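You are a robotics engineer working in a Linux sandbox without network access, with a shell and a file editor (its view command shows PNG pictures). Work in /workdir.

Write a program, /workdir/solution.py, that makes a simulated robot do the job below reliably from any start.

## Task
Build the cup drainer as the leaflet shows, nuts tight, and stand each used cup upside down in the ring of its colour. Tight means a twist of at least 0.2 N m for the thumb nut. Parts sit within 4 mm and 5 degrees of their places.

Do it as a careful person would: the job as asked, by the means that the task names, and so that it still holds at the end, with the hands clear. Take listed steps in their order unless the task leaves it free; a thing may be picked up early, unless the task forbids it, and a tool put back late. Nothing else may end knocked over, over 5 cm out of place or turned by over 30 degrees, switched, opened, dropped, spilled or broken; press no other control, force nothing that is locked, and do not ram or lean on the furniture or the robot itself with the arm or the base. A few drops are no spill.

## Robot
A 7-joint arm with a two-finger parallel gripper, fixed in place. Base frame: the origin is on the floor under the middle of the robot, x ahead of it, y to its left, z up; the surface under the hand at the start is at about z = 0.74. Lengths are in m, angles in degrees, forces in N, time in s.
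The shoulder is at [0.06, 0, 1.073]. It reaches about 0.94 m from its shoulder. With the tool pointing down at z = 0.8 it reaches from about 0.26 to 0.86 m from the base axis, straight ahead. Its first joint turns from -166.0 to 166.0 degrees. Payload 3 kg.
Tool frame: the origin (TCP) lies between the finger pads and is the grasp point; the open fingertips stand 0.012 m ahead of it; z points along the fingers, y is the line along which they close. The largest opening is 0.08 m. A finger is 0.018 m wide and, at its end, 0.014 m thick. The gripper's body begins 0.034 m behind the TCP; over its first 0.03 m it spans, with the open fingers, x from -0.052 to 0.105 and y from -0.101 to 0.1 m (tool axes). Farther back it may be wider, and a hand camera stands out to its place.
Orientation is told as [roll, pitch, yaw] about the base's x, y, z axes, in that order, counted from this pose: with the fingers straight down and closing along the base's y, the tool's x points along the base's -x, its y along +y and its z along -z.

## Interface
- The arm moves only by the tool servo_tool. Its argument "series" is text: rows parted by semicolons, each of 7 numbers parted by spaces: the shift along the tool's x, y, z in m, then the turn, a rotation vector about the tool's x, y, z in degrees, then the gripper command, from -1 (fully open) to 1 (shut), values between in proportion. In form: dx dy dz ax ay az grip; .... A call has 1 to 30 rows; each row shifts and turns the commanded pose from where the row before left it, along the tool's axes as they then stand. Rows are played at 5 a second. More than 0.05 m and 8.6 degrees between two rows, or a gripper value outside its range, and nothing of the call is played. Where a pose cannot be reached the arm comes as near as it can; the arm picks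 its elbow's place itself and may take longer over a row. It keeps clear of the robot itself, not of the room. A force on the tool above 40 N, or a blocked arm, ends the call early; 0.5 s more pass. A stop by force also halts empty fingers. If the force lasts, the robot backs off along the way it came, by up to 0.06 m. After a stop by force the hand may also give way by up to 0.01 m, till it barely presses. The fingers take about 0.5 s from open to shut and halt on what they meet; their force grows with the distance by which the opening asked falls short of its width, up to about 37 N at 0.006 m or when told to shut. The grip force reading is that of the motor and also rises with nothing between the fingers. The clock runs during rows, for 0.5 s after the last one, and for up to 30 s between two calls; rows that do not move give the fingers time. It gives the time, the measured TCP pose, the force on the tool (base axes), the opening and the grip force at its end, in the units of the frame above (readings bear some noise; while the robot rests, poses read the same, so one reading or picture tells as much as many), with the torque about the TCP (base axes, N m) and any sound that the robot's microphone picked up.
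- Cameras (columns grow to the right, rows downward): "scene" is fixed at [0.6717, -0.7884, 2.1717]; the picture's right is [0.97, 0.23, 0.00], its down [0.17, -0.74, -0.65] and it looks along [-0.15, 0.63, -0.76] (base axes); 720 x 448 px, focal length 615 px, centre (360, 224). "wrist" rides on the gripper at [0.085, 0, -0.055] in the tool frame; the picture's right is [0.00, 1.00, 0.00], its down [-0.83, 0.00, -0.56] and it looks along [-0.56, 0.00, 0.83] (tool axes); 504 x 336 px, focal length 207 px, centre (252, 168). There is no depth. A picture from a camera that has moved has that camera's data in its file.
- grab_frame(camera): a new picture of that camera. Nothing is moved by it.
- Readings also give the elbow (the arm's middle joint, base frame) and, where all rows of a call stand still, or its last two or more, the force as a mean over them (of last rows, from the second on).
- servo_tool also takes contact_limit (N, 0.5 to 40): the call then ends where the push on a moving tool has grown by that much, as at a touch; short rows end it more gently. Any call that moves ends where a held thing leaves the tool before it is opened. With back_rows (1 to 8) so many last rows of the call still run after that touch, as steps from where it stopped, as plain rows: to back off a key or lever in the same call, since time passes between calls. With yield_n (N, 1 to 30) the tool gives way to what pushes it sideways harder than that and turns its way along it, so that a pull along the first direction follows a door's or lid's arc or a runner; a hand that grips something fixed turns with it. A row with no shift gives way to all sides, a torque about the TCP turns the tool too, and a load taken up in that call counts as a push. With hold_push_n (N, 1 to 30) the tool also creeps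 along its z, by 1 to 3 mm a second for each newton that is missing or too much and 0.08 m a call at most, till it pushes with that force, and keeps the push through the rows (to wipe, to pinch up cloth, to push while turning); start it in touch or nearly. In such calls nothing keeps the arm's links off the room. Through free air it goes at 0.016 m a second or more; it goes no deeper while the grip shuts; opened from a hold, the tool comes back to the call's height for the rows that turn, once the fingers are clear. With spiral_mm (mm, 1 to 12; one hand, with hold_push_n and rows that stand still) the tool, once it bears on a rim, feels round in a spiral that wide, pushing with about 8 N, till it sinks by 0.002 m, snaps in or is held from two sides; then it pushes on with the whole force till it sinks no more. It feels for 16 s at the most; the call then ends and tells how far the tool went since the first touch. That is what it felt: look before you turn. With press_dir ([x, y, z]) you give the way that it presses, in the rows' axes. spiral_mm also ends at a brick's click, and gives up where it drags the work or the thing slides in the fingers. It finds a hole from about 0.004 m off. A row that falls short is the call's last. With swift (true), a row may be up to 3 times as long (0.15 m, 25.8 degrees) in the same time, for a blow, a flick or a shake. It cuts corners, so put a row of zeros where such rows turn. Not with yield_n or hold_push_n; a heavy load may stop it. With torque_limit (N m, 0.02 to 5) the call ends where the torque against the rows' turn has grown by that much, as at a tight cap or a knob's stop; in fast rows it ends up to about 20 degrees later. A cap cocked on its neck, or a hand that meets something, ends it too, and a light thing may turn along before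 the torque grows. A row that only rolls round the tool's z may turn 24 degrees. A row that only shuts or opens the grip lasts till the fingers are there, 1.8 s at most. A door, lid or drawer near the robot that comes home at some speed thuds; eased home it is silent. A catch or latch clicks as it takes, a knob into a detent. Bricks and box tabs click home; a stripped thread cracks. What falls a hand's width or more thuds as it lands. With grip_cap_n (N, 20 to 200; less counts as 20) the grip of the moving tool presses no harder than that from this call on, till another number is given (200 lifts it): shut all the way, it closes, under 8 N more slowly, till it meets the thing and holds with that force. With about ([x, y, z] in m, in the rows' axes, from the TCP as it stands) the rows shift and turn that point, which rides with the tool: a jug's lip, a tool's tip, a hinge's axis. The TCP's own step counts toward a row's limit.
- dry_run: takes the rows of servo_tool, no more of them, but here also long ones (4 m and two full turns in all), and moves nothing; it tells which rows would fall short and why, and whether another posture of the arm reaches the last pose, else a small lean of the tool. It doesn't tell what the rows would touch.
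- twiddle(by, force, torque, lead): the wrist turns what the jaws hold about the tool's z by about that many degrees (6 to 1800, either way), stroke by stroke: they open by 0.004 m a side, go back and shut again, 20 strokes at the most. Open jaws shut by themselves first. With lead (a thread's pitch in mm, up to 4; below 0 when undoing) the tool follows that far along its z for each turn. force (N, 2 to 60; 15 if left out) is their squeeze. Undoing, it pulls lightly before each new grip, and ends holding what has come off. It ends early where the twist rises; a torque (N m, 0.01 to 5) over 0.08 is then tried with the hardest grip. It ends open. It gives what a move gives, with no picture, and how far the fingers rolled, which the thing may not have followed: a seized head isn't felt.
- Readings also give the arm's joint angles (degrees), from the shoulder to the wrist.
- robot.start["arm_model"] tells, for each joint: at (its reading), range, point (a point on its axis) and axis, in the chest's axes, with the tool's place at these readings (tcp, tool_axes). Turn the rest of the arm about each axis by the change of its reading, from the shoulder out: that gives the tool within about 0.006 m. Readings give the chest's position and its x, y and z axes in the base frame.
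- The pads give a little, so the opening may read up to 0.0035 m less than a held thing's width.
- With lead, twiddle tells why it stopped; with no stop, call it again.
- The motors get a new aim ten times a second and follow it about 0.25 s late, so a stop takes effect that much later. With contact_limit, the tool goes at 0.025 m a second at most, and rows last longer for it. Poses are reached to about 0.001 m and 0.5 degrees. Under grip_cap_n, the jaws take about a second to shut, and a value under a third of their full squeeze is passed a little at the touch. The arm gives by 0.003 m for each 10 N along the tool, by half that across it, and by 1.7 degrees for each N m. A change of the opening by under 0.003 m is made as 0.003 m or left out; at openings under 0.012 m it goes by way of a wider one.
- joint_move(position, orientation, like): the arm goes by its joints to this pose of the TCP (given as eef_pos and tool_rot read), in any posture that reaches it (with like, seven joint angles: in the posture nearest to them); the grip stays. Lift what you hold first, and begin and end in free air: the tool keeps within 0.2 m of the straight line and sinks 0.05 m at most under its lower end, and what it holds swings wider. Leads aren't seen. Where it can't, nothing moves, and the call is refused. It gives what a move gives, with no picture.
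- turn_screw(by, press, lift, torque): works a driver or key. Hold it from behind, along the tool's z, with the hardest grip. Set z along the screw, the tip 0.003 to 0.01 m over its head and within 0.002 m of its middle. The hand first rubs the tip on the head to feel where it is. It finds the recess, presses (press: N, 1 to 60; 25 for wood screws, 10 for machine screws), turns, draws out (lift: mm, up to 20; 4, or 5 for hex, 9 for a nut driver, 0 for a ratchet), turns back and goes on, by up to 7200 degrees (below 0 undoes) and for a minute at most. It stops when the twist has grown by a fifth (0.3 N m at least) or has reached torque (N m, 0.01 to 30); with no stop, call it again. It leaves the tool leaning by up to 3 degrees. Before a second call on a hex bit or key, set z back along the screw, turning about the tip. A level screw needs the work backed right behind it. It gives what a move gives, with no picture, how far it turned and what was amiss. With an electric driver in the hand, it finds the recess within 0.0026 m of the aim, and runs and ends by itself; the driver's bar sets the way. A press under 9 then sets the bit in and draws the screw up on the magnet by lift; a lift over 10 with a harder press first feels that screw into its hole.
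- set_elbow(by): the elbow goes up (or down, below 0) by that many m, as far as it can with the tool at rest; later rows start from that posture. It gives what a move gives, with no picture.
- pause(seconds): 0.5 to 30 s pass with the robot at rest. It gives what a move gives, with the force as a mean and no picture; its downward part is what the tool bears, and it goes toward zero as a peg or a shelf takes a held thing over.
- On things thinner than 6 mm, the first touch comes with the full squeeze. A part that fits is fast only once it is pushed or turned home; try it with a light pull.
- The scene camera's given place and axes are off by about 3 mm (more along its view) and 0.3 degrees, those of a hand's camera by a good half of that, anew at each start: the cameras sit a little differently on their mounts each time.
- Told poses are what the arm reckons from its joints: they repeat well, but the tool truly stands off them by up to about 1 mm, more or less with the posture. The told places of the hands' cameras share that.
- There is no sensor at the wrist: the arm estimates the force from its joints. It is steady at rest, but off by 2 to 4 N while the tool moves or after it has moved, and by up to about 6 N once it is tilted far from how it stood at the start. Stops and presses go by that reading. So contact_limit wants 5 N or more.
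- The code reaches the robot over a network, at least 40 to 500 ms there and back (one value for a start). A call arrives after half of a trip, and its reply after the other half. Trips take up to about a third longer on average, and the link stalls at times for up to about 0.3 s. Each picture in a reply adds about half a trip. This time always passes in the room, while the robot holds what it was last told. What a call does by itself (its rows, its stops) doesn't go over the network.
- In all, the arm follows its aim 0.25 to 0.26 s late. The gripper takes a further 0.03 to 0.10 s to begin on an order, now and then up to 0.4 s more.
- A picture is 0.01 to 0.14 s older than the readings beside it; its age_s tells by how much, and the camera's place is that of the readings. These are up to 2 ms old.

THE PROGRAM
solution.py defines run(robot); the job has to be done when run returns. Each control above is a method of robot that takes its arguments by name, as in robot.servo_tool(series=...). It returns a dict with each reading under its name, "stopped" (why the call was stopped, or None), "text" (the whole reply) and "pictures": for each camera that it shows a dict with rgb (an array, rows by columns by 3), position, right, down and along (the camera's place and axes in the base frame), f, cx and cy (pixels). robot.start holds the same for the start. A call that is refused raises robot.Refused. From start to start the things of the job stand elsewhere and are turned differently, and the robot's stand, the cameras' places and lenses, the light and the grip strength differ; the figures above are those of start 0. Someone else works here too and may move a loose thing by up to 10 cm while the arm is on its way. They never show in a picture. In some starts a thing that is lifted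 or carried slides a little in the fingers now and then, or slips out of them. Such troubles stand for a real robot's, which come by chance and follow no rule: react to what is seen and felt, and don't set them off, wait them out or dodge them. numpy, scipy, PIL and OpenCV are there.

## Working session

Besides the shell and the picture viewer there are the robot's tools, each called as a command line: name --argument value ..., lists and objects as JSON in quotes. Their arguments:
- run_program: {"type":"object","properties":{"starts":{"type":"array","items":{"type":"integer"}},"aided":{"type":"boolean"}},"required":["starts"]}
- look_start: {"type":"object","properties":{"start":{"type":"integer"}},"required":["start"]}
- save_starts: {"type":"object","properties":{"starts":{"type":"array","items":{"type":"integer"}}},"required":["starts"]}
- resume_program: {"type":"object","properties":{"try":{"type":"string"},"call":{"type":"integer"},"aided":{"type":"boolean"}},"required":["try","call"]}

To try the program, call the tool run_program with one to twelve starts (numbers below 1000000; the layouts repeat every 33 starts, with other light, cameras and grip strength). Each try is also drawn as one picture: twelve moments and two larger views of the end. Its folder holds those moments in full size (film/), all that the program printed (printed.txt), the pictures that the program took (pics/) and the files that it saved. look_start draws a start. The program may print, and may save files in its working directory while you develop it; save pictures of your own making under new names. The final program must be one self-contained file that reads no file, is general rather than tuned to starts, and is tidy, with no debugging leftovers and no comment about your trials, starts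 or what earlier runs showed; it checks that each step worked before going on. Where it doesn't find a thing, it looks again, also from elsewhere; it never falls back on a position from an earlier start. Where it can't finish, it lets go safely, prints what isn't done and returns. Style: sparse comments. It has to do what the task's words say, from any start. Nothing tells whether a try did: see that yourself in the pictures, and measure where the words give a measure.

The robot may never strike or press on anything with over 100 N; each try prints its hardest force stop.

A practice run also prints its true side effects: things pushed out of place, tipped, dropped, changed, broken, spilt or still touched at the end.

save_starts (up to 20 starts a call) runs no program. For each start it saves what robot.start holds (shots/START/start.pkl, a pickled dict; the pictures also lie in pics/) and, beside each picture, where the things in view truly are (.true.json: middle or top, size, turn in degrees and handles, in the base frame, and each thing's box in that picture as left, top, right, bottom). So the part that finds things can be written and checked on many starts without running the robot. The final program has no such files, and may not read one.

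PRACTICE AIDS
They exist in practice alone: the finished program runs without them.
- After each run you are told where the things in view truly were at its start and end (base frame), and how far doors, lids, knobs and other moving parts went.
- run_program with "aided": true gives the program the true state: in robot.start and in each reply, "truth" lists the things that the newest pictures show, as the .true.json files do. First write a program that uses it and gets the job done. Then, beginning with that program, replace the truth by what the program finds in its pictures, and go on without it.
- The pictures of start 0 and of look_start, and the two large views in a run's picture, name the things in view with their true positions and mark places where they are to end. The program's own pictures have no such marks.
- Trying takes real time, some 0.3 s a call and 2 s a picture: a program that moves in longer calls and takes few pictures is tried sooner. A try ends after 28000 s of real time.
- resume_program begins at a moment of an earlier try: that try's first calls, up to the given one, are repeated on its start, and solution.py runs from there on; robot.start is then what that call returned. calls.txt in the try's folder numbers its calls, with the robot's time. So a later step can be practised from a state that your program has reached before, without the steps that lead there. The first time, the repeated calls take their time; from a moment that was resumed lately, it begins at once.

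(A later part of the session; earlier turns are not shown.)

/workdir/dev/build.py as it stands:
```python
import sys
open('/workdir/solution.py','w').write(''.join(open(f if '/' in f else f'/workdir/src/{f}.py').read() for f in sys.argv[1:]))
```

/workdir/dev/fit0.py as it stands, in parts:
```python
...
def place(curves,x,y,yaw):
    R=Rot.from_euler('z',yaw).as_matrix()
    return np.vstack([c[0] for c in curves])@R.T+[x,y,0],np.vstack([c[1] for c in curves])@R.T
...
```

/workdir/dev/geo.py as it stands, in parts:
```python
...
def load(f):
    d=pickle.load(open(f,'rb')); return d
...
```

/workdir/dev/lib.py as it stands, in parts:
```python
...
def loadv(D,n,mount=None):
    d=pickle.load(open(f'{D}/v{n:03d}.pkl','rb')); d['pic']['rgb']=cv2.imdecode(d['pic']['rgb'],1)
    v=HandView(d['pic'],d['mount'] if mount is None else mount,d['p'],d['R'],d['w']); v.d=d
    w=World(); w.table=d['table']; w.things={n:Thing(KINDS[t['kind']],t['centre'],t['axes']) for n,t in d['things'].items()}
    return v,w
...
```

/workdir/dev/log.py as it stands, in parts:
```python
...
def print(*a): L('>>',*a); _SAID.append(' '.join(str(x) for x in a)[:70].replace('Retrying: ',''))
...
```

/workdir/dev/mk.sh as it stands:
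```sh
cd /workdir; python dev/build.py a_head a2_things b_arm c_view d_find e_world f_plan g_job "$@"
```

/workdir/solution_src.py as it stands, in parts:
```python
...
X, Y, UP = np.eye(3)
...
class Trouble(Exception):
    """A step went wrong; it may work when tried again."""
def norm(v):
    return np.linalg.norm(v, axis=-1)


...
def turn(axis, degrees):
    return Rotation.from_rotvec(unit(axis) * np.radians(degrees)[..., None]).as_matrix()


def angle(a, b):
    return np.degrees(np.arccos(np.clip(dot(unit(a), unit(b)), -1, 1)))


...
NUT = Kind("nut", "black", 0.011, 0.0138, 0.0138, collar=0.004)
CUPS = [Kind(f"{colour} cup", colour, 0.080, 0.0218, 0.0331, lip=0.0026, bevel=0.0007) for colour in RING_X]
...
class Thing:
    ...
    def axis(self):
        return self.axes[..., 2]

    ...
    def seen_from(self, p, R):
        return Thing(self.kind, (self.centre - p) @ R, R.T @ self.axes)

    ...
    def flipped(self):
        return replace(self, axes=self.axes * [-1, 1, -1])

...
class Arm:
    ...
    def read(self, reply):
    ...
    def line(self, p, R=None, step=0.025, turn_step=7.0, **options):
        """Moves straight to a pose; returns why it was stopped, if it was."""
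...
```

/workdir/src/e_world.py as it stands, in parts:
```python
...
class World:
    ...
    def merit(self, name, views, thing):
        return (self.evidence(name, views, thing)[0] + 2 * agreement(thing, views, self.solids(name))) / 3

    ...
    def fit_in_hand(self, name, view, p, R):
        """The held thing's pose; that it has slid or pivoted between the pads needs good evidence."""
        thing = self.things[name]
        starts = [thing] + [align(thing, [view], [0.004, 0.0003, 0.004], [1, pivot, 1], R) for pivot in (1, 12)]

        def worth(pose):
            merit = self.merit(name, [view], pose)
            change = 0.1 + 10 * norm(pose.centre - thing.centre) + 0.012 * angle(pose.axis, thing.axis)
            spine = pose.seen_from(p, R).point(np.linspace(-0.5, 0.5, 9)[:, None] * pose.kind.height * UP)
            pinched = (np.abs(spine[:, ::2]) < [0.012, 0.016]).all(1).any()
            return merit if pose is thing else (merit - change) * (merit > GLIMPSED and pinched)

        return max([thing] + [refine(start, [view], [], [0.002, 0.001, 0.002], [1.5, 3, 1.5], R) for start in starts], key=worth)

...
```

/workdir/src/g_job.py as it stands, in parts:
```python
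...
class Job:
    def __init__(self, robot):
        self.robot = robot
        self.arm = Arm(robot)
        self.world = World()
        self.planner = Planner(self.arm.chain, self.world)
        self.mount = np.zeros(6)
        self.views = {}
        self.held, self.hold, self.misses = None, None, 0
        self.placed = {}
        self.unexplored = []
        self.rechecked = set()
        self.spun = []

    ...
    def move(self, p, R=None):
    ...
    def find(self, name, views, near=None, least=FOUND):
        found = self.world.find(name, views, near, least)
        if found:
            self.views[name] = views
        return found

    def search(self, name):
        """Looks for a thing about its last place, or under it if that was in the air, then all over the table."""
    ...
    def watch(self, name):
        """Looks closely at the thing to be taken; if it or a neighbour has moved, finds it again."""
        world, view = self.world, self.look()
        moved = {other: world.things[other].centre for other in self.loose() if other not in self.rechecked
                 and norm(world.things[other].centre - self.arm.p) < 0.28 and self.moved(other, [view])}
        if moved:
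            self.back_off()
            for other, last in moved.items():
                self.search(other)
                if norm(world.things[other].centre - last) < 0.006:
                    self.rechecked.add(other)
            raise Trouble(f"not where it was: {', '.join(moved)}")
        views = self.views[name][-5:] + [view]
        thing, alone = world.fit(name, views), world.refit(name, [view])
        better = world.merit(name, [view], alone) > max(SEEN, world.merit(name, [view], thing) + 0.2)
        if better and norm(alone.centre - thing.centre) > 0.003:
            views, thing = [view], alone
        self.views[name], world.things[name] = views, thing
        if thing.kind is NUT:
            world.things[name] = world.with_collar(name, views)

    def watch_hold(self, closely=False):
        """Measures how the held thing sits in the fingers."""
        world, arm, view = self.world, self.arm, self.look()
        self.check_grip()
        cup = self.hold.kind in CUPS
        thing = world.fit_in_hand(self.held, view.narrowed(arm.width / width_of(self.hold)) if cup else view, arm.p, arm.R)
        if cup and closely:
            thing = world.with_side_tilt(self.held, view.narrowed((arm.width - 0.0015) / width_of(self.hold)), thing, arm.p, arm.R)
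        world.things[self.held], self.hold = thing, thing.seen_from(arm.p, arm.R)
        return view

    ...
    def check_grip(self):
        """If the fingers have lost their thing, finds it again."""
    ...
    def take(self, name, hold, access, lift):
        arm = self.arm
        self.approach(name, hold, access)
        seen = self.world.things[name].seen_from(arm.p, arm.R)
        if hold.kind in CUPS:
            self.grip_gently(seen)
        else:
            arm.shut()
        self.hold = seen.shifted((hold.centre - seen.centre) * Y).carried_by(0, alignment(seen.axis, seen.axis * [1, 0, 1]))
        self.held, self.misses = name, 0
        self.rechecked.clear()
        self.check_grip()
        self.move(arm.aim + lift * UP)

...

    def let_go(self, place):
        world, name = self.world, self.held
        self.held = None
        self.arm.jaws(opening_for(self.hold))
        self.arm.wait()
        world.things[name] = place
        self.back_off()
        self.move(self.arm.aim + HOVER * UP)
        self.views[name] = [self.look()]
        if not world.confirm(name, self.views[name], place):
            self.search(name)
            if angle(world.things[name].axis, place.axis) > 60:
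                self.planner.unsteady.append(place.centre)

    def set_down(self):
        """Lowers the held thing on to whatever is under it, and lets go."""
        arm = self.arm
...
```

```bash
cd /workdir; cat src/f_plan.py; cat dev/log.py; cat dev/t65.py
```

```text
# ---------------------------------------------------------------- planning

BACK_OFF, HOVER = 0.055, 0.04
STATIONS = [(back, 0) for back in np.linspace(0, BACK_OFF, 4)] + [(BACK_OFF, HOVER)]
RESTAGING = 4.0
COLUMN = Solid(np.array([0.06, 0, 0.7]), np.eye(3), np.array([0.13, 0.13, 0.5]), 0.0)
MAST = Solid(np.array([-0.17, 0.17, 1.2]), np.eye(3), np.array([0.03, 0.03, 0.5]), 0.0)
FINGER = np.array([*((x, y, 0.009, 0.003) for x in (-0.006, 0.006) for y in (0.003, 0.011)),
                   (-0.003, 0.007, 0.001, 0.007), (0.003, 0.007, 0.001, 0.007),
                   (0, 0.01, -0.01, 0.01), (0, 0.012, -0.022, 0.0115), (0, 0.014, -0.032, 0.012)])
PALM = np.vstack([balls_at(patch([-0.011, 0, 0.011], np.linspace(-0.091, 0.091, 11), -0.044), 0.013),
                  balls_at(patch([0], np.linspace(-0.077, 0.077, 7), -0.066), 0.03),
                  balls_at(patch([0], np.linspace(-0.07, 0.07, 5), -0.092), 0.038),
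                  [(-0.041, 0, z, 0.019) for z in (-0.056, -0.08)],
                  [(0.092, 0, -0.066, 0.027), (0.07, 0, -0.085, 0.02), (0.045, 0, -0.1, 0.02)],
                  [(0, 0, z, 0.056) for z in (-0.13, -0.17, -0.21, -0.25)]])

# Rows of the offset along the wrist's axis, the share of the way to the elbow, and the radius.
FOREARM = np.array([(0, 0, 0.056), (0.045, 0, 0.052), (0.08, 0, 0.05), (0.08, 0.2, 0.048), (0.05, 0.4, 0.06),
                    (0, 0.45, 0.06), (0, 0.7, 0.075), (0, 1, 0.085)])


def hand_balls(width):
    finger = FINGER + [0, width / 2, 0, 0]
    return np.vstack([finger, finger * [1, -1, 1, 1], PALM])


def posed(balls, p, R):
    points = p[..., None, :] + balls[..., :3] @ np.swapaxes(R, -1, -2)
    return np.concatenate([points, np.broadcast_to(balls[..., 3:], (*points.shape[:-1], 1))], -1)


def headroom(balls):
    return (balls[..., 2] - balls[..., 3]).min(-1) - TABLE


def tool_pose(thing, hold, near):
    """The tool pose, nearest to the given axes, at which the held thing has this pose."""
    R = thing.axes @ hold.axes.T if thing.kind is HOPPER else alignment(near @ hold.axis, thing.axis) @ near
    return thing.centre - R @ hold.centre, R


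@dataclass
class Holds:
    """Poses of a thing in the tool's axes, with the opening that lets it go and a cost for each."""
    poses: Thing
    openings: np.ndarray
    costs: np.ndarray


def width_of(hold):
    """A round thing's diameter between the pads."""
    return 2 * hold.kind.radius(-dot(hold.centre, hold.axis))


def opening_for(hold):
    kind = hold.kind
    if kind is HOPPER:
        return 0.034 + 0 * hold.centre[..., 0]
    return np.minimum(0.08, 2 * kind.radius(0.012 - dot(hold.centre, hold.axis)) + 0.016)


@cache
def holds_of(kind):
    """The jaws close on the web between two of the hopper's rings, or across a round thing's axis."""
    if kind is HOPPER:
        side, yaw, lean = grid([-0.041, 0.041], [-90, 90], np.arange(-24, 25, 8))
        axes = tool(0, lean).transpose(0, 2, 1) @ turn(UP, yaw)
        poses = Thing(kind, -side[:, None] * axes[..., 0] - 0.001 * axes[..., 2], axes)
        return Holds(poses, opening_for(poses), np.abs(lean) / 12)
    rows, shorts = [], [0, 0.005, 0.009] + [0.012] * (kind is NUT)
    for lean in [*range(-180, 180, 10)] + [-155] * (kind is NUT):
        axes, upright = tool(0, lean).T, np.cos(np.radians(lean))
        ends = [0] if -0.3 < upright < (0.55 if kind in CUPS else 0.3) else [np.sign(upright)]
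        for end in [-1, 0, 1] if kind is SPACER and abs(upright) < 0.55 else ends:
            along = end * max(0, kind.height / 2 - 0.015) * axes[:, 2]
            clear = [short for short in shorts if gaps(PALM, Thing(kind, short * UP - along, axes).solids()).min() > 0]
            rows += [(short * UP - along, axes, (short / 0.007) ** 2 + 3 * (kind in CUPS and short > 0.005))
                     for short in (clear if kind.foot < 0.02 else clear[:1])]
    centres, axes, costs = map(np.array, zip(*rows))
    poses = Thing(kind, centres, axes)
    return Holds(poses, opening_for(poses), costs)


@dataclass
class Goal:
    """Where a thing is let go, in the axes of another; rise is the height at which it clears rod or ring."""
    pose: Thing
    on: str = "base"
    rise: float = 0.0
    drop: float = 0.0

    def over(self, bearer):
        return self.pose.carried_by(bearer.centre, bearer.axes)


def standing(kind, x, z, axis=UP):
    return Thing(kind, np.array([x, 0, z]), axes_about(axis))


RODS = (-ROD_X, ROD_X)
STEPS = [
    {"beaker": Goal(standing(BEAKER, 0, BEAKER.height / 2), rise=0.006)},
    {name: Goal(standing(SPACER, x, 0.085), rise=0.0855, drop=0.0475) for name, x in zip(("first spacer", "second spacer"), RODS)},
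    {"hopper": Goal(standing(HOPPER, 0, PLATE_ON_SPACERS - BASE_TOP), rise=0.058)},
    {name: Goal(standing(NUT, x, 0.0165), "hopper", rise=0.009) for name, x in zip(("first nut", "second nut"), RODS)},
    {kind.name: Goal(standing(kind, RING_X[kind.colour], kind.height / 2, -UP), "hopper", rise=0.008) for kind in CUPS},
]


def finished(base):
    """The poses of the parts in the finished drainer."""
    things = {"base": base}
    for step in STEPS:
        things.update({name: goal.over(things[goal.on]).shifted(-goal.drop * UP) for name, goal in step.items()})
    return {name: things[name] for name in PARTS}


@dataclass
class Access:
    """For each place and each hold, the best tool pose and posture, and their cost."""
    cost: np.ndarray
    p: np.ndarray
    R: np.ndarray
    q: np.ndarray

    def __getitem__(self, index):
        return Access(self.cost[index], self.p[index], self.R[index], self.q[index])


class Planner:
    """Chooses holds, resting places and paths that keep hand and arm clear of everything."""

    def __init__(self, chain, world):
        self.chain, self.world = chain, world
        self.variety = 0.0
        self.vacated, self.unsteady = [], []
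        self.random = np.random.default_rng(0)

    def arm_balls(self, q):
        _, _, points, axes = self.chain.forward(q)
        elbow, wrist, (aside, share, radius) = points[:, 3:4], points[:, 4:5], FOREARM.T[..., None]
        return balls_at(wrist + aside * axes[:, 5:6] + share * (elbow - wrist), radius)

    def room(self, q, balls, solids):
        """The least distance of the arm, and of the balls that ride on the tool, from anything."""
        riding = posed(balls, *self.chain.forward(q)[:2])
        everything = np.concatenate([riding, self.arm_balls(q)], 1)
        return np.min([gaps(everything, solids + [MAST]).min(1), headroom(everything), gaps(riding, [COLUMN]).min(1)], 0)

    def access(self, places, holds, solids, rise=0.0):
        """The empty hand comes and goes along its fingers; the laden one goes straight up and down."""
        shape = len(places.centre), len(holds.costs)
        if shape[0] * shape[1] > 2500:
            halves = [self.access(places[half], holds, solids, rise) for half in np.array_split(np.arange(shape[0]), 2)]
            return Access(*map(np.concatenate, zip(*map(astuple, halves))))
        measured = shape[1] == 1
        spins = [0] if places.kind is HOPPER else np.arange(0, 360, 10 if shape[0] == 1 else 20)
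        place, hold, spin = grid(range(shape[0]), range(shape[1]), spins)
        R = places.axes[place] @ turn(UP, spin) @ holds.poses.axes[hold].transpose(0, 2, 1)
        p = places.centre[place] - np.einsum("nij,nj->ni", R, holds.poses.centre[hold])
        tilt, roll = angle(R[..., 2], -UP), np.abs(angle(R[..., 1], UP) - 90)
        keep = np.flatnonzero((tilt < (76 if measured else 71)) & (roll < (32 if shape[0] == 1 else 5)))
        hands, gap = np.array([hand_balls(width) for width in holds.openings]), np.ones(len(p))
        for back, up in STATIONS + [(0, up) for up in np.arange(0.025, rise + 0.04, 0.025)]:
            balls = posed(hands[hold[keep]], p[keep] - back * R[keep, :, 2] + up * UP, R[keep])
            gap[keep] = np.minimum(gap[keep], gaps(balls, solids + [COLUMN], 0.025).min(1))
            keep = keep[(gap[keep] > 0.001) & (headroom(balls) > (-0.002 if measured else 0.0019))]
        cost = np.full(len(p), np.inf)
        q = np.zeros((len(p), 7))
        if len(keep):
            q[keep], reached = self.chain.solve(p[keep], R[keep])
            strain = self.chain.strain(q[keep])
            for offset in (HOVER * UP - BACK_OFF * R[keep, :, 2], (rise + 0.04) * UP):
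                raised, also = self.chain.solve(p[keep] + offset, R[keep], q[keep])
                reached, strain = reached & also, np.maximum(strain, self.chain.strain(raised))
            arm = self.arm_balls(q[keep])
            arm_gap = np.minimum(gaps(arm, solids).min(1), headroom(arm))
            total = strain + (tilt[keep] / (12 if rise else 40)) ** 2 + (tilt[keep] / 55) ** 8 + (roll[keep] / 15) ** 2
            total += 5 * np.exp(-gap[keep] / 0.005) + 5 * np.exp(-np.maximum(arm_gap, 0) / 0.01)
            total += self.variety * self.random.random(len(keep)) ** 0.3
            if rise and places.kind in CUPS:
                # The hold is least sure along the tool's x, and a cup stands best when it is off along the plate's axes.
                total += 3 * np.sin(np.radians(2 * spin[keep])) ** 2
            cost[keep] = np.where(reached & (arm_gap > 0.002), total, np.inf)
        best = cost.reshape(*shape, -1).argmin(2) + len(spins) * np.arange(shape[0] * shape[1]).reshape(shape)
        return Access(cost, p, R, q)[best]

    def tight_access(self, thing, solids):
        """Breeds holds on a round thing, skewed ones too, and postures with a swung elbow, for the most room to get at it.
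        Returns that room, the hold and the access."""
        kind, chain, random = thing.kind, self.chain, self.random
        spans = np.array([180, 180, {SPACER: 25, NUT: 8}.get(kind, 4), max(0, kind.height / 2 - 0.013), 0.003, 0.005])
        genes = random.uniform(-1, 1, (20000, 6))
        seeds = random.uniform(-1, 1, (len(genes), 7)) * [0, 0, 70, 0, 60, 0, 0]
        for generation, spread in enumerate(np.geomspace(0.2, 0.02, 12)):
            spin, lean, skew, along, aside, short = (genes * spans).T
            axes = tool(0, lean).transpose(0, 2, 1) @ turn(X, skew)
            holds = Thing(kind, np.stack([aside, 0 * aside, short + 0.005], 1) - along[:, None] * axes[..., 2], axes)
            R = thing.axes @ turn(UP, spin) @ axes.transpose(0, 2, 1)
            p = thing.centre - np.einsum("nij,nj->ni", R, holds.centre)
            hand = posed(hand_balls(opening_for(holds).max()), p, R)
            room = np.minimum(gaps(hand[:, -len(PALM):], thing.solids()).min(1) + 0.005, 4 * headroom(hand))
            keep = np.argsort(-room)[:3000]
            for back, up in STATIONS + [(0, 0.03)]:
                moved = hand[keep] + np.c_[up * UP - back * R[keep, :, 2], 0 * keep][:, None]
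                room[keep] = np.minimum(room[keep], gaps(moved, solids + [COLUMN], 0.012).min(1))
            keep = keep[np.argsort(-room[keep])[:1200]]
            seed = seeds[keep] + (0 if generation else chain.first_guess(p[keep], R[keep]))
            q = chain.solve(p[keep], R[keep], np.clip(seed, chain.low, chain.high))[0]
            at, reached_axes = chain.forward(q)[:2]
            arm = self.arm_balls(q)
            room = np.min([room[keep], gaps(arm, solids).min(1), headroom(arm)], 0)
            room -= 2 * np.maximum(0, norm(at - p[keep]) + 0.2 * norm(reached_axes - R[keep]).max(1) - 0.0005)
            order = np.argsort(0.001 * (chain.strain(q) + norm(genes[keep, 2:] + [0, 0, 0, 1]) ** 2 / 2) - room)
            best = keep[order[0]]
            result = room[order[0]], holds[best], Access(0.0, p[best], R[best], q[order[0]])
            parents, change = np.repeat(order[:100], 12), spread * (np.arange(1200) % 12 > 0)[:, None]
            genes = genes[keep[parents]] + change * [0.4, 0.4, 3, 3, 3, 3] * random.normal(size=(1200, 6))
            genes[:, 2:] = np.clip(genes[:, 2:], -1, 1)
            seeds = q[parents] + change * [0, 0, 200, 0, 0, 0, 0] * random.normal(size=(1200, 7))
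        return result

    def effort(self, thing, solids, rise=0.0):
        """The cost of the best hold on a thing in this pose."""
        holds = holds_of(thing.kind)
        return min(99, (self.access(thing[None], holds, solids, rise).cost + holds.costs).min())

    def resting_places(self, thing, solids, shunned):
        """Stable poses in roomy spots, near the thing, well within the table and away from the shunned points, and their costs."""
        world, kind = self.world, thing.kind
        spots = world.base.point(patch(np.arange(-0.3, 0.63, 0.02), np.arange(-0.2, 0.3, 0.02), TABLE - BASE_TOP))
        room = np.minimum(gaps(balls_at(spots + 0.02 * UP, 0), solids, 0.1), world.inside(spots) + 0.01)
        to_mailer = norm(spots[:, None] - world.mailer).min(1, initial=1)
        spots += MAILER_THICKNESS * (to_mailer < 0.012)[:, None] * UP
        costs = 20 * (0.1 - room) + (7 if kind is SPACER else 1.2) * (to_mailer < 0.035) + (np.abs(norm(spots[:, :2]) - 0.6) / 0.2) ** 4
        costs += 3 * norm((spots - thing.centre)[:, :2]) + 6 * world.exposure(spots)
        costs += sum(8 * (norm((spots - point)[:, :2]) < 0.13) for point in shunned)
        costs += sum(3 * (norm((spots - point)[:, :2]) < 0.05) for point in self.unsteady)
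        if kind is HOPPER:
            axes = turn(UP, np.arange(0, 360, 15.0))
        else:
            # A nut that lay collar up can only be brought nearly on edge, and settles by itself.
            axes = stances([kind.lying_rise] + [-0.26] * (kind is NUT))
        heights = PLATE_ON_TABLE - TABLE + 0 * axes[:, 2, 2] if kind is HOPPER else kind.depth(axes[:, 2, 2])
        rows = []
        for _ in range(16 + int(12 * self.variety)):
            spot = np.argmin(costs)
            for turned, height in zip(axes, heights):
                balls = Thing(kind, spots[spot] + height * UP, turned).balls()
                margin = world.inside(balls[:, :3]).min()
                rolling = (abs(turned[2, 2]) < 0.9) * (100 * max(0, 0.06 - margin) + 3 * (kind is SPACER))
                if gaps(balls, solids).min() > 0.015 and margin > 0.035:
                    rows.append((spots[spot] + height * UP, turned, costs[spot] + rolling))
            costs[norm(spots - spots[spot]) < 0.07] = 1e3
        if not rows:
            raise Trouble("there is no room on the table")
        centres, axes, costs = map(np.array, zip(*rows))
        return Thing(kind, centres, axes), costs

    def destination(self, name, goal, holds, before, regrip=False):
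        """The best of the holds, given their costs so far, and where to go with it: to the goal,
        or to a resting place from which another hold leads on. With no goal, any new resting place does."""
        solids, usual = self.world.solids(name), holds_of(PARTS[name])

        def cost_at_goal(some):
            return self.access(goal.over(self.world.things[goal.on])[None], some, solids, goal.rise).cost[0]

        direct = before + (cost_at_goal(holds) if goal and not regrip else np.inf)
        if direct.min() < before.min() + RESTAGING + 1:
            return np.argmin(direct), goal
        later = solids + [solid for other, thing in finished(self.world.base).items() if other != name for solid in thing.solids()]
        thing = self.world.things[name]
        shunned = [] if goal else [thing.centre] + [point for other, point in self.vacated if other == name]
        places, place_costs = self.resting_places(thing, later, shunned)
        there = self.access(places, usual, later).cost
        onward = place_costs + RESTAGING + (there + usual.costs).min(1)
        if goal:
            final, onward = cost_at_goal(usual), np.full(len(place_costs), np.inf)
            for _ in range(3):
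                by_hold = np.minimum(final, (there + onward[:, None]).min(0))
                onward = place_costs + RESTAGING + (there + usual.costs + by_hold).min(1)
        staged = before + (there if holds is usual else self.access(places, holds, solids).cost) + onward[:, None]
        if min(direct.min(), staged.min()) == np.inf:
            raise Trouble(f"there is no way to put the {name} down")
        if direct.min() <= staged.min():
            return np.argmin(direct), goal
        place, hold = np.unravel_index(np.argmin(staged), staged.shape)
        return hold, Goal(places[place].seen_from(self.world.base.centre, self.world.base.axes))

    def ways_out(self, p, R, q, balls, solids, must=False):
        """Straight lines from a pose into free air, the roomiest at least if one must: their costs, ends and postures."""
        up, out = grid([0.03, 0.06, 0.1, 0.15, 0.21, 0.28], [0, -0.6, 0.6])
        ends = p + np.vstack([0 * UP, up[:, None] * (UP + out[:, None] * unit(p * [1, 1, 0])), -np.outer([0.06, 0.12], R[:, 2])])
        postures, reached = self.chain.solve(ends, np.tile(R, (len(ends), 1, 1)), np.tile(q, (len(ends), 1)))
        room = np.array([self.room(np.linspace(postures[0], end, 16), balls, solids) for end in postures])
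        good = reached & (room[:, -1] > 0.02)
        good &= room.min(1) > min(room[0, 0], 0.008, room[good].min(1).max(initial=-1) if must else 1) - 0.002
        return [(1.5 * norm(end - p) - 0.5 * (end - p)[2], end, posture) for end, posture in zip(ends[good], postures[good])]

    def path(self, start, end, balls, solids, laden):
        """The end of a line out from the start, the postures to swing through, and the start of a line in."""
        outs, ins = self.ways_out(*start, balls, solids, must=True), self.ways_out(*end, balls, solids)
        options = [(a[0] + b[0] + bend / 60, a, b, bend) for a in outs for b in ins for bend in (0, 8, 16, 28)]
        best = np.inf, None
        for cost, (_, out, first), (_, into, last), bend in sorted(options, key=lambda option: option[0]):
            if cost > best[0]:
                break
            n = int(np.radians(np.abs(last - first)) @ [0.7, 0.7, 0.4, 0.5, 0.25, 0.25, 0.15] / 0.025) + 6
            share = np.linspace(0, 1, n)[:, None]
            postures = first + share * (last - first) - bend * (1 - np.abs(2 * share - 1)) * np.eye(7)[1]
            if self.room(postures, balls, solids).min() > 0.018:
                if laden:
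                    cost += 3 * max(0, 0.03 - self.world.inside(self.chain.forward(postures)[0]).min())
                best = min(best, (cost, (out, postures, into, bend)), key=lambda option: option[0])
        if best[1] is None:
            raise Trouble("there is no free path")
        return best[1]

    def viewpoint(self, point, yaw, distance, balls, solids):
        """A tool pose and posture from which the hand camera sees the point, if possible looking along the yaw."""
        turned, tilt, farther = grid([0, -15, 15, -30, 30, -60, 60, -90, 90, 135, -135, 180], [-20, -5, 10, 25], [0, 0.05, 0.1])
        R = tool(yaw + turned, tilt)
        eyes = point - (distance + farther)[:, None] * (R @ CAMERA_LOOK)
        p = eyes - R @ CAMERA_AT
        q, reached = self.chain.solve(p, R)
        cost = self.chain.strain(q) + np.abs(turned) / 30 + (tilt + 20) / 20 + 20 * farther
        cost += self.variety * self.random.random(len(cost))
        cost += [4 * hidden(point, eye, solids) for eye in eyes]
        cost[~reached | (self.room(q, balls, solids) < 0.025)] = np.inf
        best = np.argmin(cost)
        if cost[best] == np.inf:
            raise Trouble("there is no place to look from")
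        return p[best], R[best], q[best]


# ================= development logging =================
import pickle, time, traceback, zlib
np.set_printoptions(precision=4,suppress=True,linewidth=200)
_W0=time.time(); _LOG=[]; _T0=time.process_time(); _N=[0]; _CALLS=[0]; _TR=[[]]
def L(*a): _LOG.append(' '.join(str(x) for x in a))
def _terr(c,T=None):
    T=_TR[0] if T is None else T
    k=c.kind; Ls=[t for t in T if k.name in t['name']]
    if not Ls: return '-'
    mid=c.centre-c.axis*(0.017 if k is HOPPER else k.collar/2)
    t=min(Ls,key=lambda t:norm(mid-t['centre'])); e=(mid-t['centre'])*1000
    return '('+' '.join(f'{v:.1f}' for v in e)+')'+(f" {c.tilt:.0f}/{t['tilt']}" if c.tilt>1 or t['tilt'] else '')+(f" y{(bearing(c.axes[:,0])-t['yaw']+180)%360-180:.1f}" if k is HOPPER else '')
def _d(t): return {'kind':t.kind.name,'centre':t.centre,'axes':t.axes}
class _Robot:
    def __init__(s,r): s.r=r; s.start=r.start; s.Refused=r.Refused; s.t=0
    def __getattr__(s,n):
        def f(**k):
            try: d=getattr(s.r,n)(**k)
            except s.r.Refused as e: L('  REFUSED',n,str(e)[:150]); raise
            if _CALLS[0]>1500 or time.time()-_W0>3000: raise RuntimeError('dev limit')
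            _CALLS[0]+=1; s.t=d.get('time_s',s.t)
            if n=='grab_frame': _TR[0]=d.get('truth') or []; s.pic=d['pictures'][k['camera']]
            if d.get('stopped') and 'changed by as much' not in d['stopped']: L('  STOP',n,d['stopped'][:150])
            if n=='twiddle': L('  twiddle',d['fingers rolled'],d['strokes'],d['eef_pos'],d['tool_rot'],d['ft_torque'])
            if 'spiral_mm' in k: L('  spiral',d['time_s'],d['eef_pos'])
            if n!='grab_frame':
                for l in d['text'].split('\n'):
                    if l and not l.startswith(('time_s','eef_pos','tool_rot','contact_force','ft_torque','grip_width','gripper_force','joint angles','elbow','chest','mean force','fingers rolled','strokes','stopped','joints allow')): L('  TEXT',n,l[:200])
            return d
        return f
def _wrap(cls,name,pre=None,post=None):
    old=getattr(cls,name)
    def new(s,*a,**k):
        if pre: pre(s,*a,**k)
        r=old(s,*a,**k)
        if post: post(s,r,*a,**k)
        return r
    setattr(cls,name,new)
def _look(s,v):
    import sys
    a=s.arm; _N[0]+=1; v.n=_N[0]; pic=dict(s.robot.pic); pic['rgb']=cv2.imencode('.png',np.asarray(pic['rgb']))[1]
    pickle.dump({'pic':pic,'p':a.p,'R':a.R,'q':a.q,'w':a.width,'truth':_TR[0],'things':{n:_d(t) for n,t in s.world.things.items()},'table':s.world.table,'held':s.held,'mount':s.mount.copy(),'by':sys._getframe(2).f_code.co_name,'call':_CALLS[0]},open(f'v{_N[0]:03d}.pkl','wb'))
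_wrap(Job,'look',post=_look)
def _hd(s): return f'[c{_CALLS[0]} v{_N[0]} t{s.robot.t:.0f} cpu{time.process_time()-_T0:.0f}]'
def _ev(s,n,V): return '%.2f/%.1f'%s.world.evidence(n,V)+' a%.2f'%agreement(s.world.things[n],V,s.world.solids(n))
_wrap(Job,'find',post=lambda s,r,n,V,near=None,least=0: L(' find',n,r,_ev(s,n,V) if r else '',_terr(s.world.things[n],sum([getattr(v,'T',[]) for v in V],[])) if r else ''))
_wrap(Job,'look',post=lambda s,v: setattr(v,'T',_TR[0]))
_wrap(Job,'search',pre=lambda s,n: L(_hd(s),'SEARCH',n))
_wrap(Job,'fetch',pre=lambda s,n,g: L(_hd(s),'FETCH',n,'' if g else 'BLOCKER'))
_wrap(Job,'tighten',pre=lambda s,n,g: L(_hd(s),'tighten',n),post=lambda s,r,n,g: L(' tightened',s.world.things[n].centre,_terr(s.world.things[n])))
def _pose(R): return f'yaw{bearing(-R[:,0]):.0f} tilt{angle(R[:,2],-UP)*np.sign(-R[2,0]):.0f} roll{angle(R[:,1],UP)-90:.0f}'
def _hs(h): return f'{(h.centre*1e3).round(1)} lean{np.degrees(np.arctan2(-h.axis[0],-h.axis[2])):.1f} side{np.degrees(h.axis[1]):.1f}'
_wrap(Job,'take',pre=lambda s,n,h,a,l: L(_hd(s),'take',_hs(h),_pose(a.R),f'cost{a.cost:.1f} q',a.q.round().astype(int)))
_wrap(Job,'watch',post=lambda s,r,n: L('  watch',f'v{_N[0]}',_ev(s,n,s.views[n][-1:]),_terr(s.world.things[n]),'ALONE' if len(s.views[n])==1 else ''))
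_wrap(World,'fit_in_hand',pre=lambda s,n,v,p,R: setattr(s,'hv',v))
_wrap(Job,'watch_hold',post=lambda s,v,closely=0: L('  hold',f'v{_N[0]}',_ev(s,s.held,[s.world.hv]),_hs(s.hold),'w',s.arm.width,s.arm.squeeze,_terr(s.world.things[s.held])))
_wrap(Job,'put',pre=lambda s,g: L(_hd(s),'put',g.on,g.pose.centre.round(3),f'tilt{g.pose.tilt:.0f}'))
_wrap(World,'sighted',post=lambda s,r,n,v: L('  sighted',n,((r.centre-s.things[n].centre)*1e3).round(1),f'{bearing(r.axes[:,0])-bearing(s.things[n].axes[:,0]):.2f}'))
_wrap(Job,'lower',post=lambda s,r,p,g: L('  lower',r,((s.arm.p-p)*1e3).round(1),_pose(s.arm.R)))
_wrap(Arm,'jaws',post=lambda s,r,w,**k: L('  jaws',f'{w*1e3:.1f}',s.width,s.squeeze) if s.squeeze>1.5 and w>0.03 else 0)
_wrap(Job,'set_down',pre=lambda s: L(_hd(s),'SET DOWN'))
_wrap(Job,'let_go',pre=lambda s,pl: setattr(s,'lg',s.held),post=lambda s,r,pl: L('  left',f'v{_N[0]}',_ev(s,s.lg,s.views[s.lg][-1:]),'off',((s.world.things[s.lg].centre-pl.centre)*1e3).round(1),_terr(s.world.things[s.lg])))
_wrap(Job,'look_round',post=lambda s,r,p,y: setattr(s,'lr',r))
_wrap(Job,'inspect',pre=lambda s: L(_hd(s),'inspect'),post=lambda s,r: L(' inspected',*[f'{n[:3]} {_ev(s,n,s.lr)}{_terr(s.world.things[n])};' for n in s.placed]))
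_print=print
def print(*a): L('>>',*a); _SAID.append(' '.join(str(x) for x in a)[:70].replace('Retrying: ',''))
_SAID=[]
_run=run
def run(robot):
    r=_Robot(robot); P=robot.start['pictures']
    pickle.dump({'pic':dict(P['scene']),'truth':robot.start.get('truth')},open('scene.pkl','wb'))
    try: _run(r)
    except Exception: L(traceback.format_exc()); _print(traceback.format_exc()[-600:])
    L('end',r.t,'cpu',time.process_time()-_T0)
    open('log.txt','w').write('\n'.join(_LOG)+'\n'); _print(' | '.join(f'{x} x{_SAID.count(x)}' for x in dict.fromkeys(_SAID))[-400:])
_hr=hole_raised
def hole_raised(n,v):
    r=_hr(n,v)
    if r: L('  hole raised',round(float(n.tilt)))
    return r
exec(open('/workdir/dev/lib.py').read())
D='/workdir/runs/057_start127'; name='second nut'
for n in (45,46):
    v,w=loadv(D,n); t=w.things[name]; p,R=v.d['p'],v.d['R']; h=t.seen_from(p,R)
    for piv in range(-25,26,5):
        s=replace(h,axes=turn(Y,piv)@h.axes).carried_by(p,R)
        f=refine(s,[v],[],[0.002,0.001,0.002],[1.5,3,1.5],R); g=f.seen_from(p,R)
        print(n,piv,(g.centre*1e3).round(1),round(np.degrees(np.arctan2(-g.axis[0],-g.axis[2]))),'%.2f %.2f'%(w.evidence(name,[v],f)[0],agreement(f,[v],[])))
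```

```bash
cd /workdir; grep -n "nut" runs/057_start127/log.txt | head -5; sed -n '/FETCH second nut/,$p' runs/057_start127/log.txt | head -90 | cut -c1-200; grep -h "lower True" runs/05[4-7]_*/log.txt | wc -l
```

```text
8: find first nut True 0.86/6.0 a0.94 -
9: find second nut True 0.83/5.5 a0.92 -
70:[c193 v42 t273 cpu90] FETCH second nut 
78:>> Retrying: the second nut has slid in the fingers
85:[c224 v49 t306 cpu93] SEARCH second nut
[c193 v42 t273 cpu90] FETCH second nut 
[c193 v42 t273 cpu91] take [0. 0. 5.] lean-0.0 side0.0 yaw80 tilt0 roll0 cost0.1 q [ 25  53   0  85   0  42 -55]
  watch v43 0.55/1.0 a0.68 - 
  watch v44 0.34/1.0 a0.55 - 
  hold v45 0.02/0.6 a0.24 [ 0.1 -0.   5.5] lean0.1 side0.0 w 0.0275 38.1 -
[c206 v45 t291 cpu92] put hopper [0.142 0.    0.016] tilt0
  hold v46 0.86/0.7 a0.51 [-12.    0.8  14.5] lean0.6 side-0.8 w 0.0275 38.2 -
  sighted hopper [ 0.3 -0.6  0.3] 0.01
>> Retrying: the second nut has slid in the fingers
  hold v47 0.86/0.7 a0.51 [-12.    0.8  14.5] lean0.6 side-0.8 w 0.0275 38.3 -
[c212 v47 t295 cpu92] put hopper [0.142 0.    0.016] tilt0
  hold v48 0.87/0.7 a0.61 [-12.    0.8  14.5] lean0.6 side-0.8 w 0.0273 38.1 -
  sighted hopper [ 0.  -0.4  0.1] -0.03
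  lower True [ 0.2 -0.1 -1.7] yaw105 tilt1 roll0
  TEXT servo_tool heard: thud
[c224 v49 t306 cpu93] SEARCH second nut
 find second nut False  
 find second nut True 0.86/7.3 a0.90 -
  left v60 0.91/1.0 a0.87 off [  96.  -173.4 -146.3] -
[c264 v60 t353 cpu100] FETCH second nut 
[c264 v60 t353 cpu101] take [0. 0. 9.] lean-0.0 side0.0 yaw70 tilt-0 roll0 cost0.1 q [ 23  48   0  96   0  36 -47]
  watch v61 0.74/1.0 a0.85 - 
  hole raised 0
  hole raised 17
  watch v62 0.67/1.0 a0.62 - 
>> Retrying: the second nut lies differently
[c274 v62 t371 cpu103] FETCH second nut 
[c274 v62 t371 cpu127] take [ 0.  0. 12.] lean-155.0 side0.0 yaw170 tilt25 roll-0 cost0.8 q [  18   61    2   68   11   74 -155]
  hole raised 0
  watch v63 0.78/1.0 a0.84 - 
>> Retrying: the second nut lies differently
[c279 v63 t402 cpu128] FETCH second nut 
[c279 v63 t402 cpu129] take [0. 0. 9.] lean-0.0 side0.0 yaw-179 tilt-16 roll1 cost1.6 q [  28   45   -5  108   -9   13 -148]
  watch v64 0.83/1.0 a0.79 - 
>> Retrying: the second nut lies differently
[c283 v64 t408 cpu130] FETCH second nut 
[c283 v64 t408 cpu131] take [0. 0. 9.] lean-0.0 side0.0 yaw-167 tilt0 roll-0 cost0.8 q [  23   48    0   96    0   36 -170]
  watch v65 0.64/1.0 a0.69 - 
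  watch v66 0.48/1.0 a0.64 - 
  hold v67 0.66/0.6 a0.77 [-1.   0.3  8.7] lean1.6 side0.3 w 0.0275 38.0 -
[c296 v67 t422 cpu132] put hopper [0.142 0.    0.016] tilt0
  hold v68 0.66/0.6 a0.77 [-0.5  0.6  9.2] lean2.7 side0.3 w 0.027 38.0 -
  sighted hopper [ 0.3 -0.7  0.2] 0.00
  STOP servo_tool stopped in row 5: it sank and bears again, or is held from two sides; the commanded pose is now the measured one
  spiral 433.5 [0.5816, 0.4365, 0.8921]
  TEXT servo_tool the tool went since the first touch: [0.0, 0.0012, -0.0162]
  lower True [ -0.3   1.1 -10.8] yaw125 tilt3 roll-0
[c310 v69 t438 cpu132] SEARCH second nut
 find second nut True 0.89/3.0 a0.88 -
  left v72 0.94/1.0 a0.84 off [ 0.3  1.  -9.2] -
[c323 v72 t454 cpu134] tighten second nut
  twiddle 720.0 5 [0.5809, 0.4364, 0.9013] [0.1, 0.1, -45.6] [-0.19, 0.2, -0.08]
  twiddle 720.0 5 [0.5811, 0.4371, 0.9019] [-0.2, 0.4, -45.5] [-0.14, -0.06, -0.03]
  twiddle 720.0 5 [0.5809, 0.4368, 0.9017] [0.0, 0.5, -45.2] [-0.08, 0.09, -0.14]
  twiddle 720.0 5 [0.5807, 0.437, 0.9013] [-0.1, 0.2, -45.3] [-0.11, -0.06, -0.08]
  twiddle 720.0 5 [0.5808, 0.4369, 0.9017] [0.7, 0.4, -45.2] [-0.12, 0.03, -0.05]
  twiddle 720.0 5 [0.5812, 0.4361, 0.9005] [-0.1, 0.9, -45.4] [0.02, -0.23, -0.2]
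  twiddle 720.0 5 [0.5802, 0.4363, 0.9005] [-0.1, 0.1, -45.4] [-0.19, -0.02, 0.03]
[c363 v73 t799 cpu135] SEARCH second nut
 find second nut True 0.93/3.0 a0.87 -
>> Retrying: the second nut has not come tight
[c375 v76 t814 cpu137] tighten second nut
  twiddle 720.0 5 [0.581, 0.4365, 0.9012] [-0.2, 0.1, -45.6] [-0.05, 0.04, -0.1]
  twiddle 720.0 5 [0.5811, 0.4371, 0.9022] [0.3, 0.2, -44.9] [-0.11, -0.06, -0.16]
  twiddle 720.0 5 [0.5809, 0.438, 0.9018] [-0.1, 0.3, -45.2] [0.13, -0.09, -0.03]
  twiddle 720.0 5 [0.5808, 0.4373, 0.9012] [-0.7, 0.2, -44.8] [-0.05, -0.26, -0.02]
  twiddle 720.0 5 [0.5808, 0.4366, 0.901] [0.6, 0.1, -45.3] [-0.11, -0.15, -0.04]
  twiddle 720.0 5 [0.5807, 0.4382, 0.9021] [-0.4, 0.2, -45.3] [-0.27, -0.06, -0.18]
  twiddle 720.0 5 [0.58, 0.4374, 0.9012] [0.2, 0.2, -45.1] [-0.13, -0.23, -0.1]
[c415 v77 t1160 cpu137] SEARCH second nut
 find second nut True 0.93/3.0 a0.85 -
>> Retrying: the second nut has not come tight
[c429 v80 t1177 cpu141] FETCH second nut 
[c429 v80 t1177 cpu141] take [0. 0. 9.] lean-0.0 side0.0 yaw150 tilt0 roll0 cost5.4 q [  40   34    0   96    0   49 -110]
  watch v81 0.92/1.0 a0.83 - 
  watch v82 0.78/1.0 a0.76 - 
  hold v83 0.59/0.6 a0.62 [0.1 0.  8.4] lean-0.2 side-0.0 w 0.0267 38.4 -
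[c442 v83 t1193 cpu142] put hopper [0.142 0.    0.016] tilt0
  hold v84 0.66/0.6 a0.67 [0.1 0.  8.4] lean-0.2 side-0.0 w 0.0267 37.9 -
  sighted hopper [ 1.2 -1.3  0.6] 0.05
  STOP servo_tool stopped in row 5: it sank and bears again, or is held from two sides; the commanded pose is now the measured one
  spiral 1202.3 [0.5815, 0.4368, 0.8933]
  TEXT servo_tool the tool went since the first touch: [-0.0003, 0.0011, -0.0159]
  lower True [-0.2  1.4 -9.1] yaw135 tilt-0 roll-0
[c455 v85 t1207 cpu143] SEARCH second nut
 find second nut True 0.89/3.0 a0.84 -
  left v88 0.95/1.0 a0.84 off [-0.6  1.  -9.6] -
[c469 v88 t1224 cpu145] tighten second nut
  twiddle 720.0 5 [0.5804, 0.4369, 0.9011] [-0.1, 0.4, -45.3] [0.02, -0.15, -0.2]
  twiddle 720.0 5 [0.5815, 0.4369, 0.9013] [-0.2, -0.1, -45.2] [0.09, -0.14, -0.07]
550
```

```bash
cd /workdir; cp -r src /tmp/src_ctx12; python - <<'E'
import re
p='src/e_world.py'; s=open(p).read()
s=s.replace("""for pivot in (1, 12)]

        def worth""","""for pivot in (1, 12)]
        if thing.kind is NUT:
            starts += [replace(thing, axes=turn(R[:, 1], pivot) @ thing.axes) for pivot in (-12, 12)]

        def worth""")
open(p,'w').write(s)
p='src/g_job.py'; s=open(p).read()
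s=s.replace("""        self.rechecked = set()
""","""        self.rechecked, self.collar_up = set(), set()
""")
s=s.replace("""            self.views[name] = views
        return found""","""            self.views[name] = views
            self.collar_up.discard(name)
        return found""")
s=s.replace("""        if thing.kind is NUT:
            world.things[name] = world.with_collar""","""        if thing.kind is NUT and name not in self.collar_up:
            world.things[name] = world.with_collar""")
s=s.replace("""        self.rechecked.clear()
""","""        self.rechecked.clear()
        self.collar_up.discard(name)
""")
s=s.replace("""        self.check_grip()
        if kind in CUPS and goal.rise:
""","""        self.check_grip()
        if kind is NUT and goal.rise and arm.p[2] < p[2] - 0.004:
            self.check_thread(p)
        if kind in CUPS and goal.rise:
""")
s=s.replace("""    def let_go(self, place):""","""    def check_thread(self, p):
        \"\"\"A nut that slides on down its rod instead of resting on the thread is upside down.\"\"\"
        arm = self.arm
        arm.line(arm.aim - 0.0035 * UP, step=0.001, contact_limit=6)
        if arm.p[2] < p[2] - 0.0065:
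            self.hold = self.hold.flipped()
            self.move(arm.aim + 0.04 * UP)
            raise Trouble(f"the {self.held} is upside down")

    def let_go(self, place):""")
s=s.replace("""                self.planner.unsteady.append(place.centre)
""","""                self.planner.unsteady.append(place.centre)
        elif place.kind is NUT and place.axis[2] < -0.8:
            self.collar_up.add(name)
""")
open(p,'w').write(s)
E
diff -r /tmp/src_ctx12 src; cat dev/lib.py | head -50; grep -n "def stances" -A12 src/d_find.py
python - <<'E'
import glob,re,collections
offs=[]
for f in glob.glob('/workdir/runs/05[4-7]_*/log.txt'):
    L=open(f).read().split('\n'); nut=False; sp=False
    for l in L:
        if ' put ' in l: nut='put hopper' in l and '0.016]' in l; sp=False
        if 'spiral' in l: sp=True
        if nut and 'lower True' in l:
            z=float(re.search(r'\[(.*?)\]',l).group(1).split()[2]); offs.append((z,sp,f.split('/')[-2]))
offs.sort(); print(len(offs)); print(offs[:12]); print(offs[-5:])
E
```

```text
diff -r /tmp/src_ctx12/e_world.py src/e_world.py
143a144,145
>         if thing.kind is NUT:
>             starts += [replace(thing, axes=turn(R[:, 1], pivot) @ thing.axes) for pivot in (-12, 12)]
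diff -r /tmp/src_ctx12/g_job.py src/g_job.py
24c24
<         self.rechecked = set()
---
>         self.rechecked, self.collar_up = set(), set()
133a134
>             self.collar_up.discard(name)
179c180
<         if thing.kind is NUT:
---
>         if thing.kind is NUT and name not in self.collar_up:
255a257
>         self.collar_up.discard(name)
382a385,386
>         if kind is NUT and goal.rise and arm.p[2] < p[2] - 0.004:
>             self.check_thread(p)
387a392,400
>     def check_thread(self, p):
>         """A nut that slides on down its rod instead of resting on the thread is upside down."""
>         arm = self.arm
>         arm.line(arm.aim - 0.0035 * UP, step=0.001, contact_limit=6)
>         if arm.p[2] < p[2] - 0.0065:
>             self.hold = self.hold.flipped()
>             self.move(arm.aim + 0.04 * UP)
>             raise Trouble(f"the {self.held} is upside down")
> 
400a414,415
>         elif place.kind is NUT and place.axis[2] < -0.8:
>             self.collar_up.add(name)
import pickle,time,sys,json,glob,os
MODS=[f for f in ('a_head','a2_things','b_arm','c_view','d_find','e_world','f_plan','g_job') if os.path.exists(f'/workdir/src/{f}.py')]
exec(compile(''.join(open(f'/workdir/src/{f}.py').read() for f in MODS),'/workdir/solution_src.py','exec'))
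open('/workdir/solution_src.py','w').write(''.join(open(f'/workdir/src/{f}.py').read() for f in MODS))
np.set_printoptions(precision=4,suppress=True,linewidth=200)
def loadrun(D):
    ms,mw=np.zeros(6),np.zeros(6); sc=pickle.load(open(D+'/scene.pkl','rb')); V=[View(sc['pic'],ms)]; T=list(sc['truth'])
    for f in sorted(glob.glob(D+'/v*.pkl')):
        d=pickle.load(open(f,'rb')); V.append(HandView(d['pic'],mw,d['p'],d['R'],0.08)); T+=d['truth']
    T=list({(t['name'],tuple(t['centre'])):t for t in T}.values())
    return V,T,ms,mw
RUNS=['/workdir/runs/014_start0']+[d for d in sorted(glob.glob('/workdir/runs/015_start*')) if '14' not in d[-2:]]
def terr(c,T):
    k=c.kind; L=[t for t in T if k.name in t['name']]
    if not L: return 'no truth'
    mid=c.centre-c.axis*(0.017 if k is HOPPER else k.collar/2)
    t=min(L,key=lambda t:norm(mid-t['centre'])); e=(mid-t['centre'])*1000
    return f"{e.round().astype(int)}".replace('  ',' ')+(f" {c.tilt:.0f}/{t['tilt']}" if abs(c.tilt-t['tilt'])>1 else '')+(f" y{(bearing(c.axes[:,0])-t['yaw']+180)%360-180:.1f}" if k is HOPPER else '')
KINDS={k.name:k for k in [BASE,HOPPER,LEAFLET,PEG_BOARD,BEAKER,SPACER,NUT]+CUPS}
def loadv(D,n,mount=None):
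    d=pickle.load(open(f'{D}/v{n:03d}.pkl','rb')); d['pic']['rgb']=cv2.imdecode(d['pic']['rgb'],1)
    v=HandView(d['pic'],d['mount'] if mount is None else mount,d['p'],d['R'],d['w']); v.d=d
    w=World(); w.table=d['table']; w.things={n:Thing(KINDS[t['kind']],t['centre'],t['axes']) for n,t in d['things'].items()}
    return v,w
def draw(v,things,sc=1.0):
    im=cv2.resize(np.ascontiguousarray(v.d['pic']['rgb'][...,::-1]),None,fx=sc,fy=sc,interpolation=cv2.INTER_CUBIC if sc>1 else cv2.INTER_AREA)
    for t in things:
        if t.kind in (LEAFLET,PEG_BOARD): continue
        for c,p,_ in edges(t,v.at):
            for u in (v.pixels(p)+0.5)*sc-0.5: cv2.circle(im,tuple(np.rint(u).astype(int).tolist()),0 if sc<1.5 else 1,(255,0,255),-1)
    return im
def sheet(ims,cols,out='/workdir/view/a.png'):
    ims=ims+[0*ims[0]]*(-len(ims)%cols); cv2.imwrite(out,np.vstack([np.hstack(ims[i:i+cols]) for i in range(0,len(ims),cols)]))
def layout(s):
    d=pickle.load(open('/workdir/dev/worlds.pkl','rb'))[s]; w=World(); w.table=d['table']; w.mailer=d['mailer']
    w.things={n:Thing(KINDS[t['kind']],t['centre'],t['axes']) for n,t in d['things'].items()}
    return w,Chain(pickle.load(open(f'/workdir/shots/{s}/start.pkl','rb')))
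140:def stances(rises):
141-    """Axes that stand upright, upside down, or lie all round with each of these upward parts."""
142-    lying = [np.sqrt(1 - rise ** 2) * heading(np.arange(0, 360, 20.0)) + rise * UP for rise in rises]
143-    return axes_about(np.vstack([UP, -UP, *lying]))
144-
145-
146-def trial_axes(kind):
147-    axes = stances([kind.lying_rise] + [0.7] * (kind is SPACER) + [-0.45] * (kind in CUPS))
148-    return axes[axes[..., 2] @ [0.01, 0.001, 1] > 0] if kind.foot == kind.top else axes
149-
150-
151-def blob(kind, view, points):
152-    """How much a patch of the kind's colour and size stands out at the points."""
66
[(-10.8, True, '057_start127'), (-9.1, True, '057_start127'), (-1.7, False, '057_start127'), (-1.0, True, '054_start107'), (-0.9, True, '055_start110'), (-0.8, False, '055_start112'), (-0.7, True, '057_start125'), (-0.6, True, '055_start115'), (-0.6, True, '056_start123'), (-0.5, True, '057_start130'), (-0.5, True, '057_start131'), (-0.4, False, '055_start109')]
[(0.9, False, '054_start102'), (0.9, False, '056_start121'), (0.9, True, '054_start103'), (1.1, True, '056_start118'), (1.3, True, '057_start131')]
```

```bash
cd /workdir; cat > dev/t66.py <<'E'
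exec(open('/workdir/dev/lib.py').read())
old=open('/tmp/src_ctx12/e_world.py').read(); ns=dict(globals()); exec(old,ns); Old=ns['World']
def hs(h): return f'{(h.centre*1e3).round(1)} lean{np.degrees(np.arctan2(-h.axis[0],-h.axis[2])):.1f}'
n=0;t0=time.time()
for D in sorted(glob.glob('/workdir/runs/05[4-7]_*')):
    for f in sorted(glob.glob(D+'/v*.pkl')):
        d=pickle.load(open(f,'rb'))
        if not d['held'] or 'nut' not in d['held'] or d['by']!='watch_hold' or d['w']<0.02: continue
        v,w=loadv(D,int(f[-7:-4])); name=d['held']; p,R=d['p'],d['R']; n+=1
        a=Old.fit_in_hand(w,name,v,p,R); b=w.fit_in_hand(name,v,p,R)
        if norm(a.centre-b.centre)>3e-4 or angle(a.axis,b.axis)>1:
            print(D[-12:],f[-8:-4],'prior',hs(w.things[name].seen_from(p,R)),'old',hs(a.seen_from(p,R)),'%.2f'%w.merit(name,[v],a),'new',hs(b.seen_from(p,R)),'%.2f'%w.merit(name,[v],b))
print(n,time.time()-t0)
E
python dev/t66.py
```

```text
0 1.8670125007629395
```

```bash
cd /workdir; sed -i "s/ or d\['by'\]!='watch_hold'//" dev/t66.py; python dev/t66.py
```

```text
054_start101 v034 prior [-0.5  0.   5.3] lean-0.0 old [-1.5 -0.3  6. ] lean1.2 0.72 new [-0.3 -0.3  5. ] lean7.6 0.83
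056_start120 v049 prior [ 0.4 -0.1 12.6] lean-155.2 old [ 1.1  0.  11.7] lean-160.3 0.70 new [ 0.3  0.1 12.5] lean-164.6 0.79
057_start127 v045 prior [ 0.1 -0.   5.5] lean0.1 old [ 0.1 -0.   5.5] lean0.1 0.17 new [ 0.1 -0.4  5.5] lean10.9 0.78
057_start127 v046 prior [ 0.1 -0.   5.5] lean0.1 old [-12.    0.8  14.5] lean0.6 0.63 new [-0.2  0.2  5.1] lean11.3 0.76
177 53.40944218635559
```

```bash
cd /workdir; cat > dev/blind.py <<'E'
def hole_raised(n,v): return False
E
sh dev/mk.sh dev/log.py dev/blind.py; tail -3 solution.py; sed -n 260,268p runs/057_start127/calls.txt | cut -c1-150
```

```text
    if r: L('  hole raised',round(float(n.tilt)))
    return r
def hole_raised(n,v): return False
260 349.1 s servo_tool
261 349.1 s grab_frame
262 351.9 s joint_move
263 353.4 s servo_tool
264 353.4 s grab_frame
265 359.4 s servo_tool
266 361.6 s joint_move
267 363.7 s joint_move
268 364.4 s servo_tool
```

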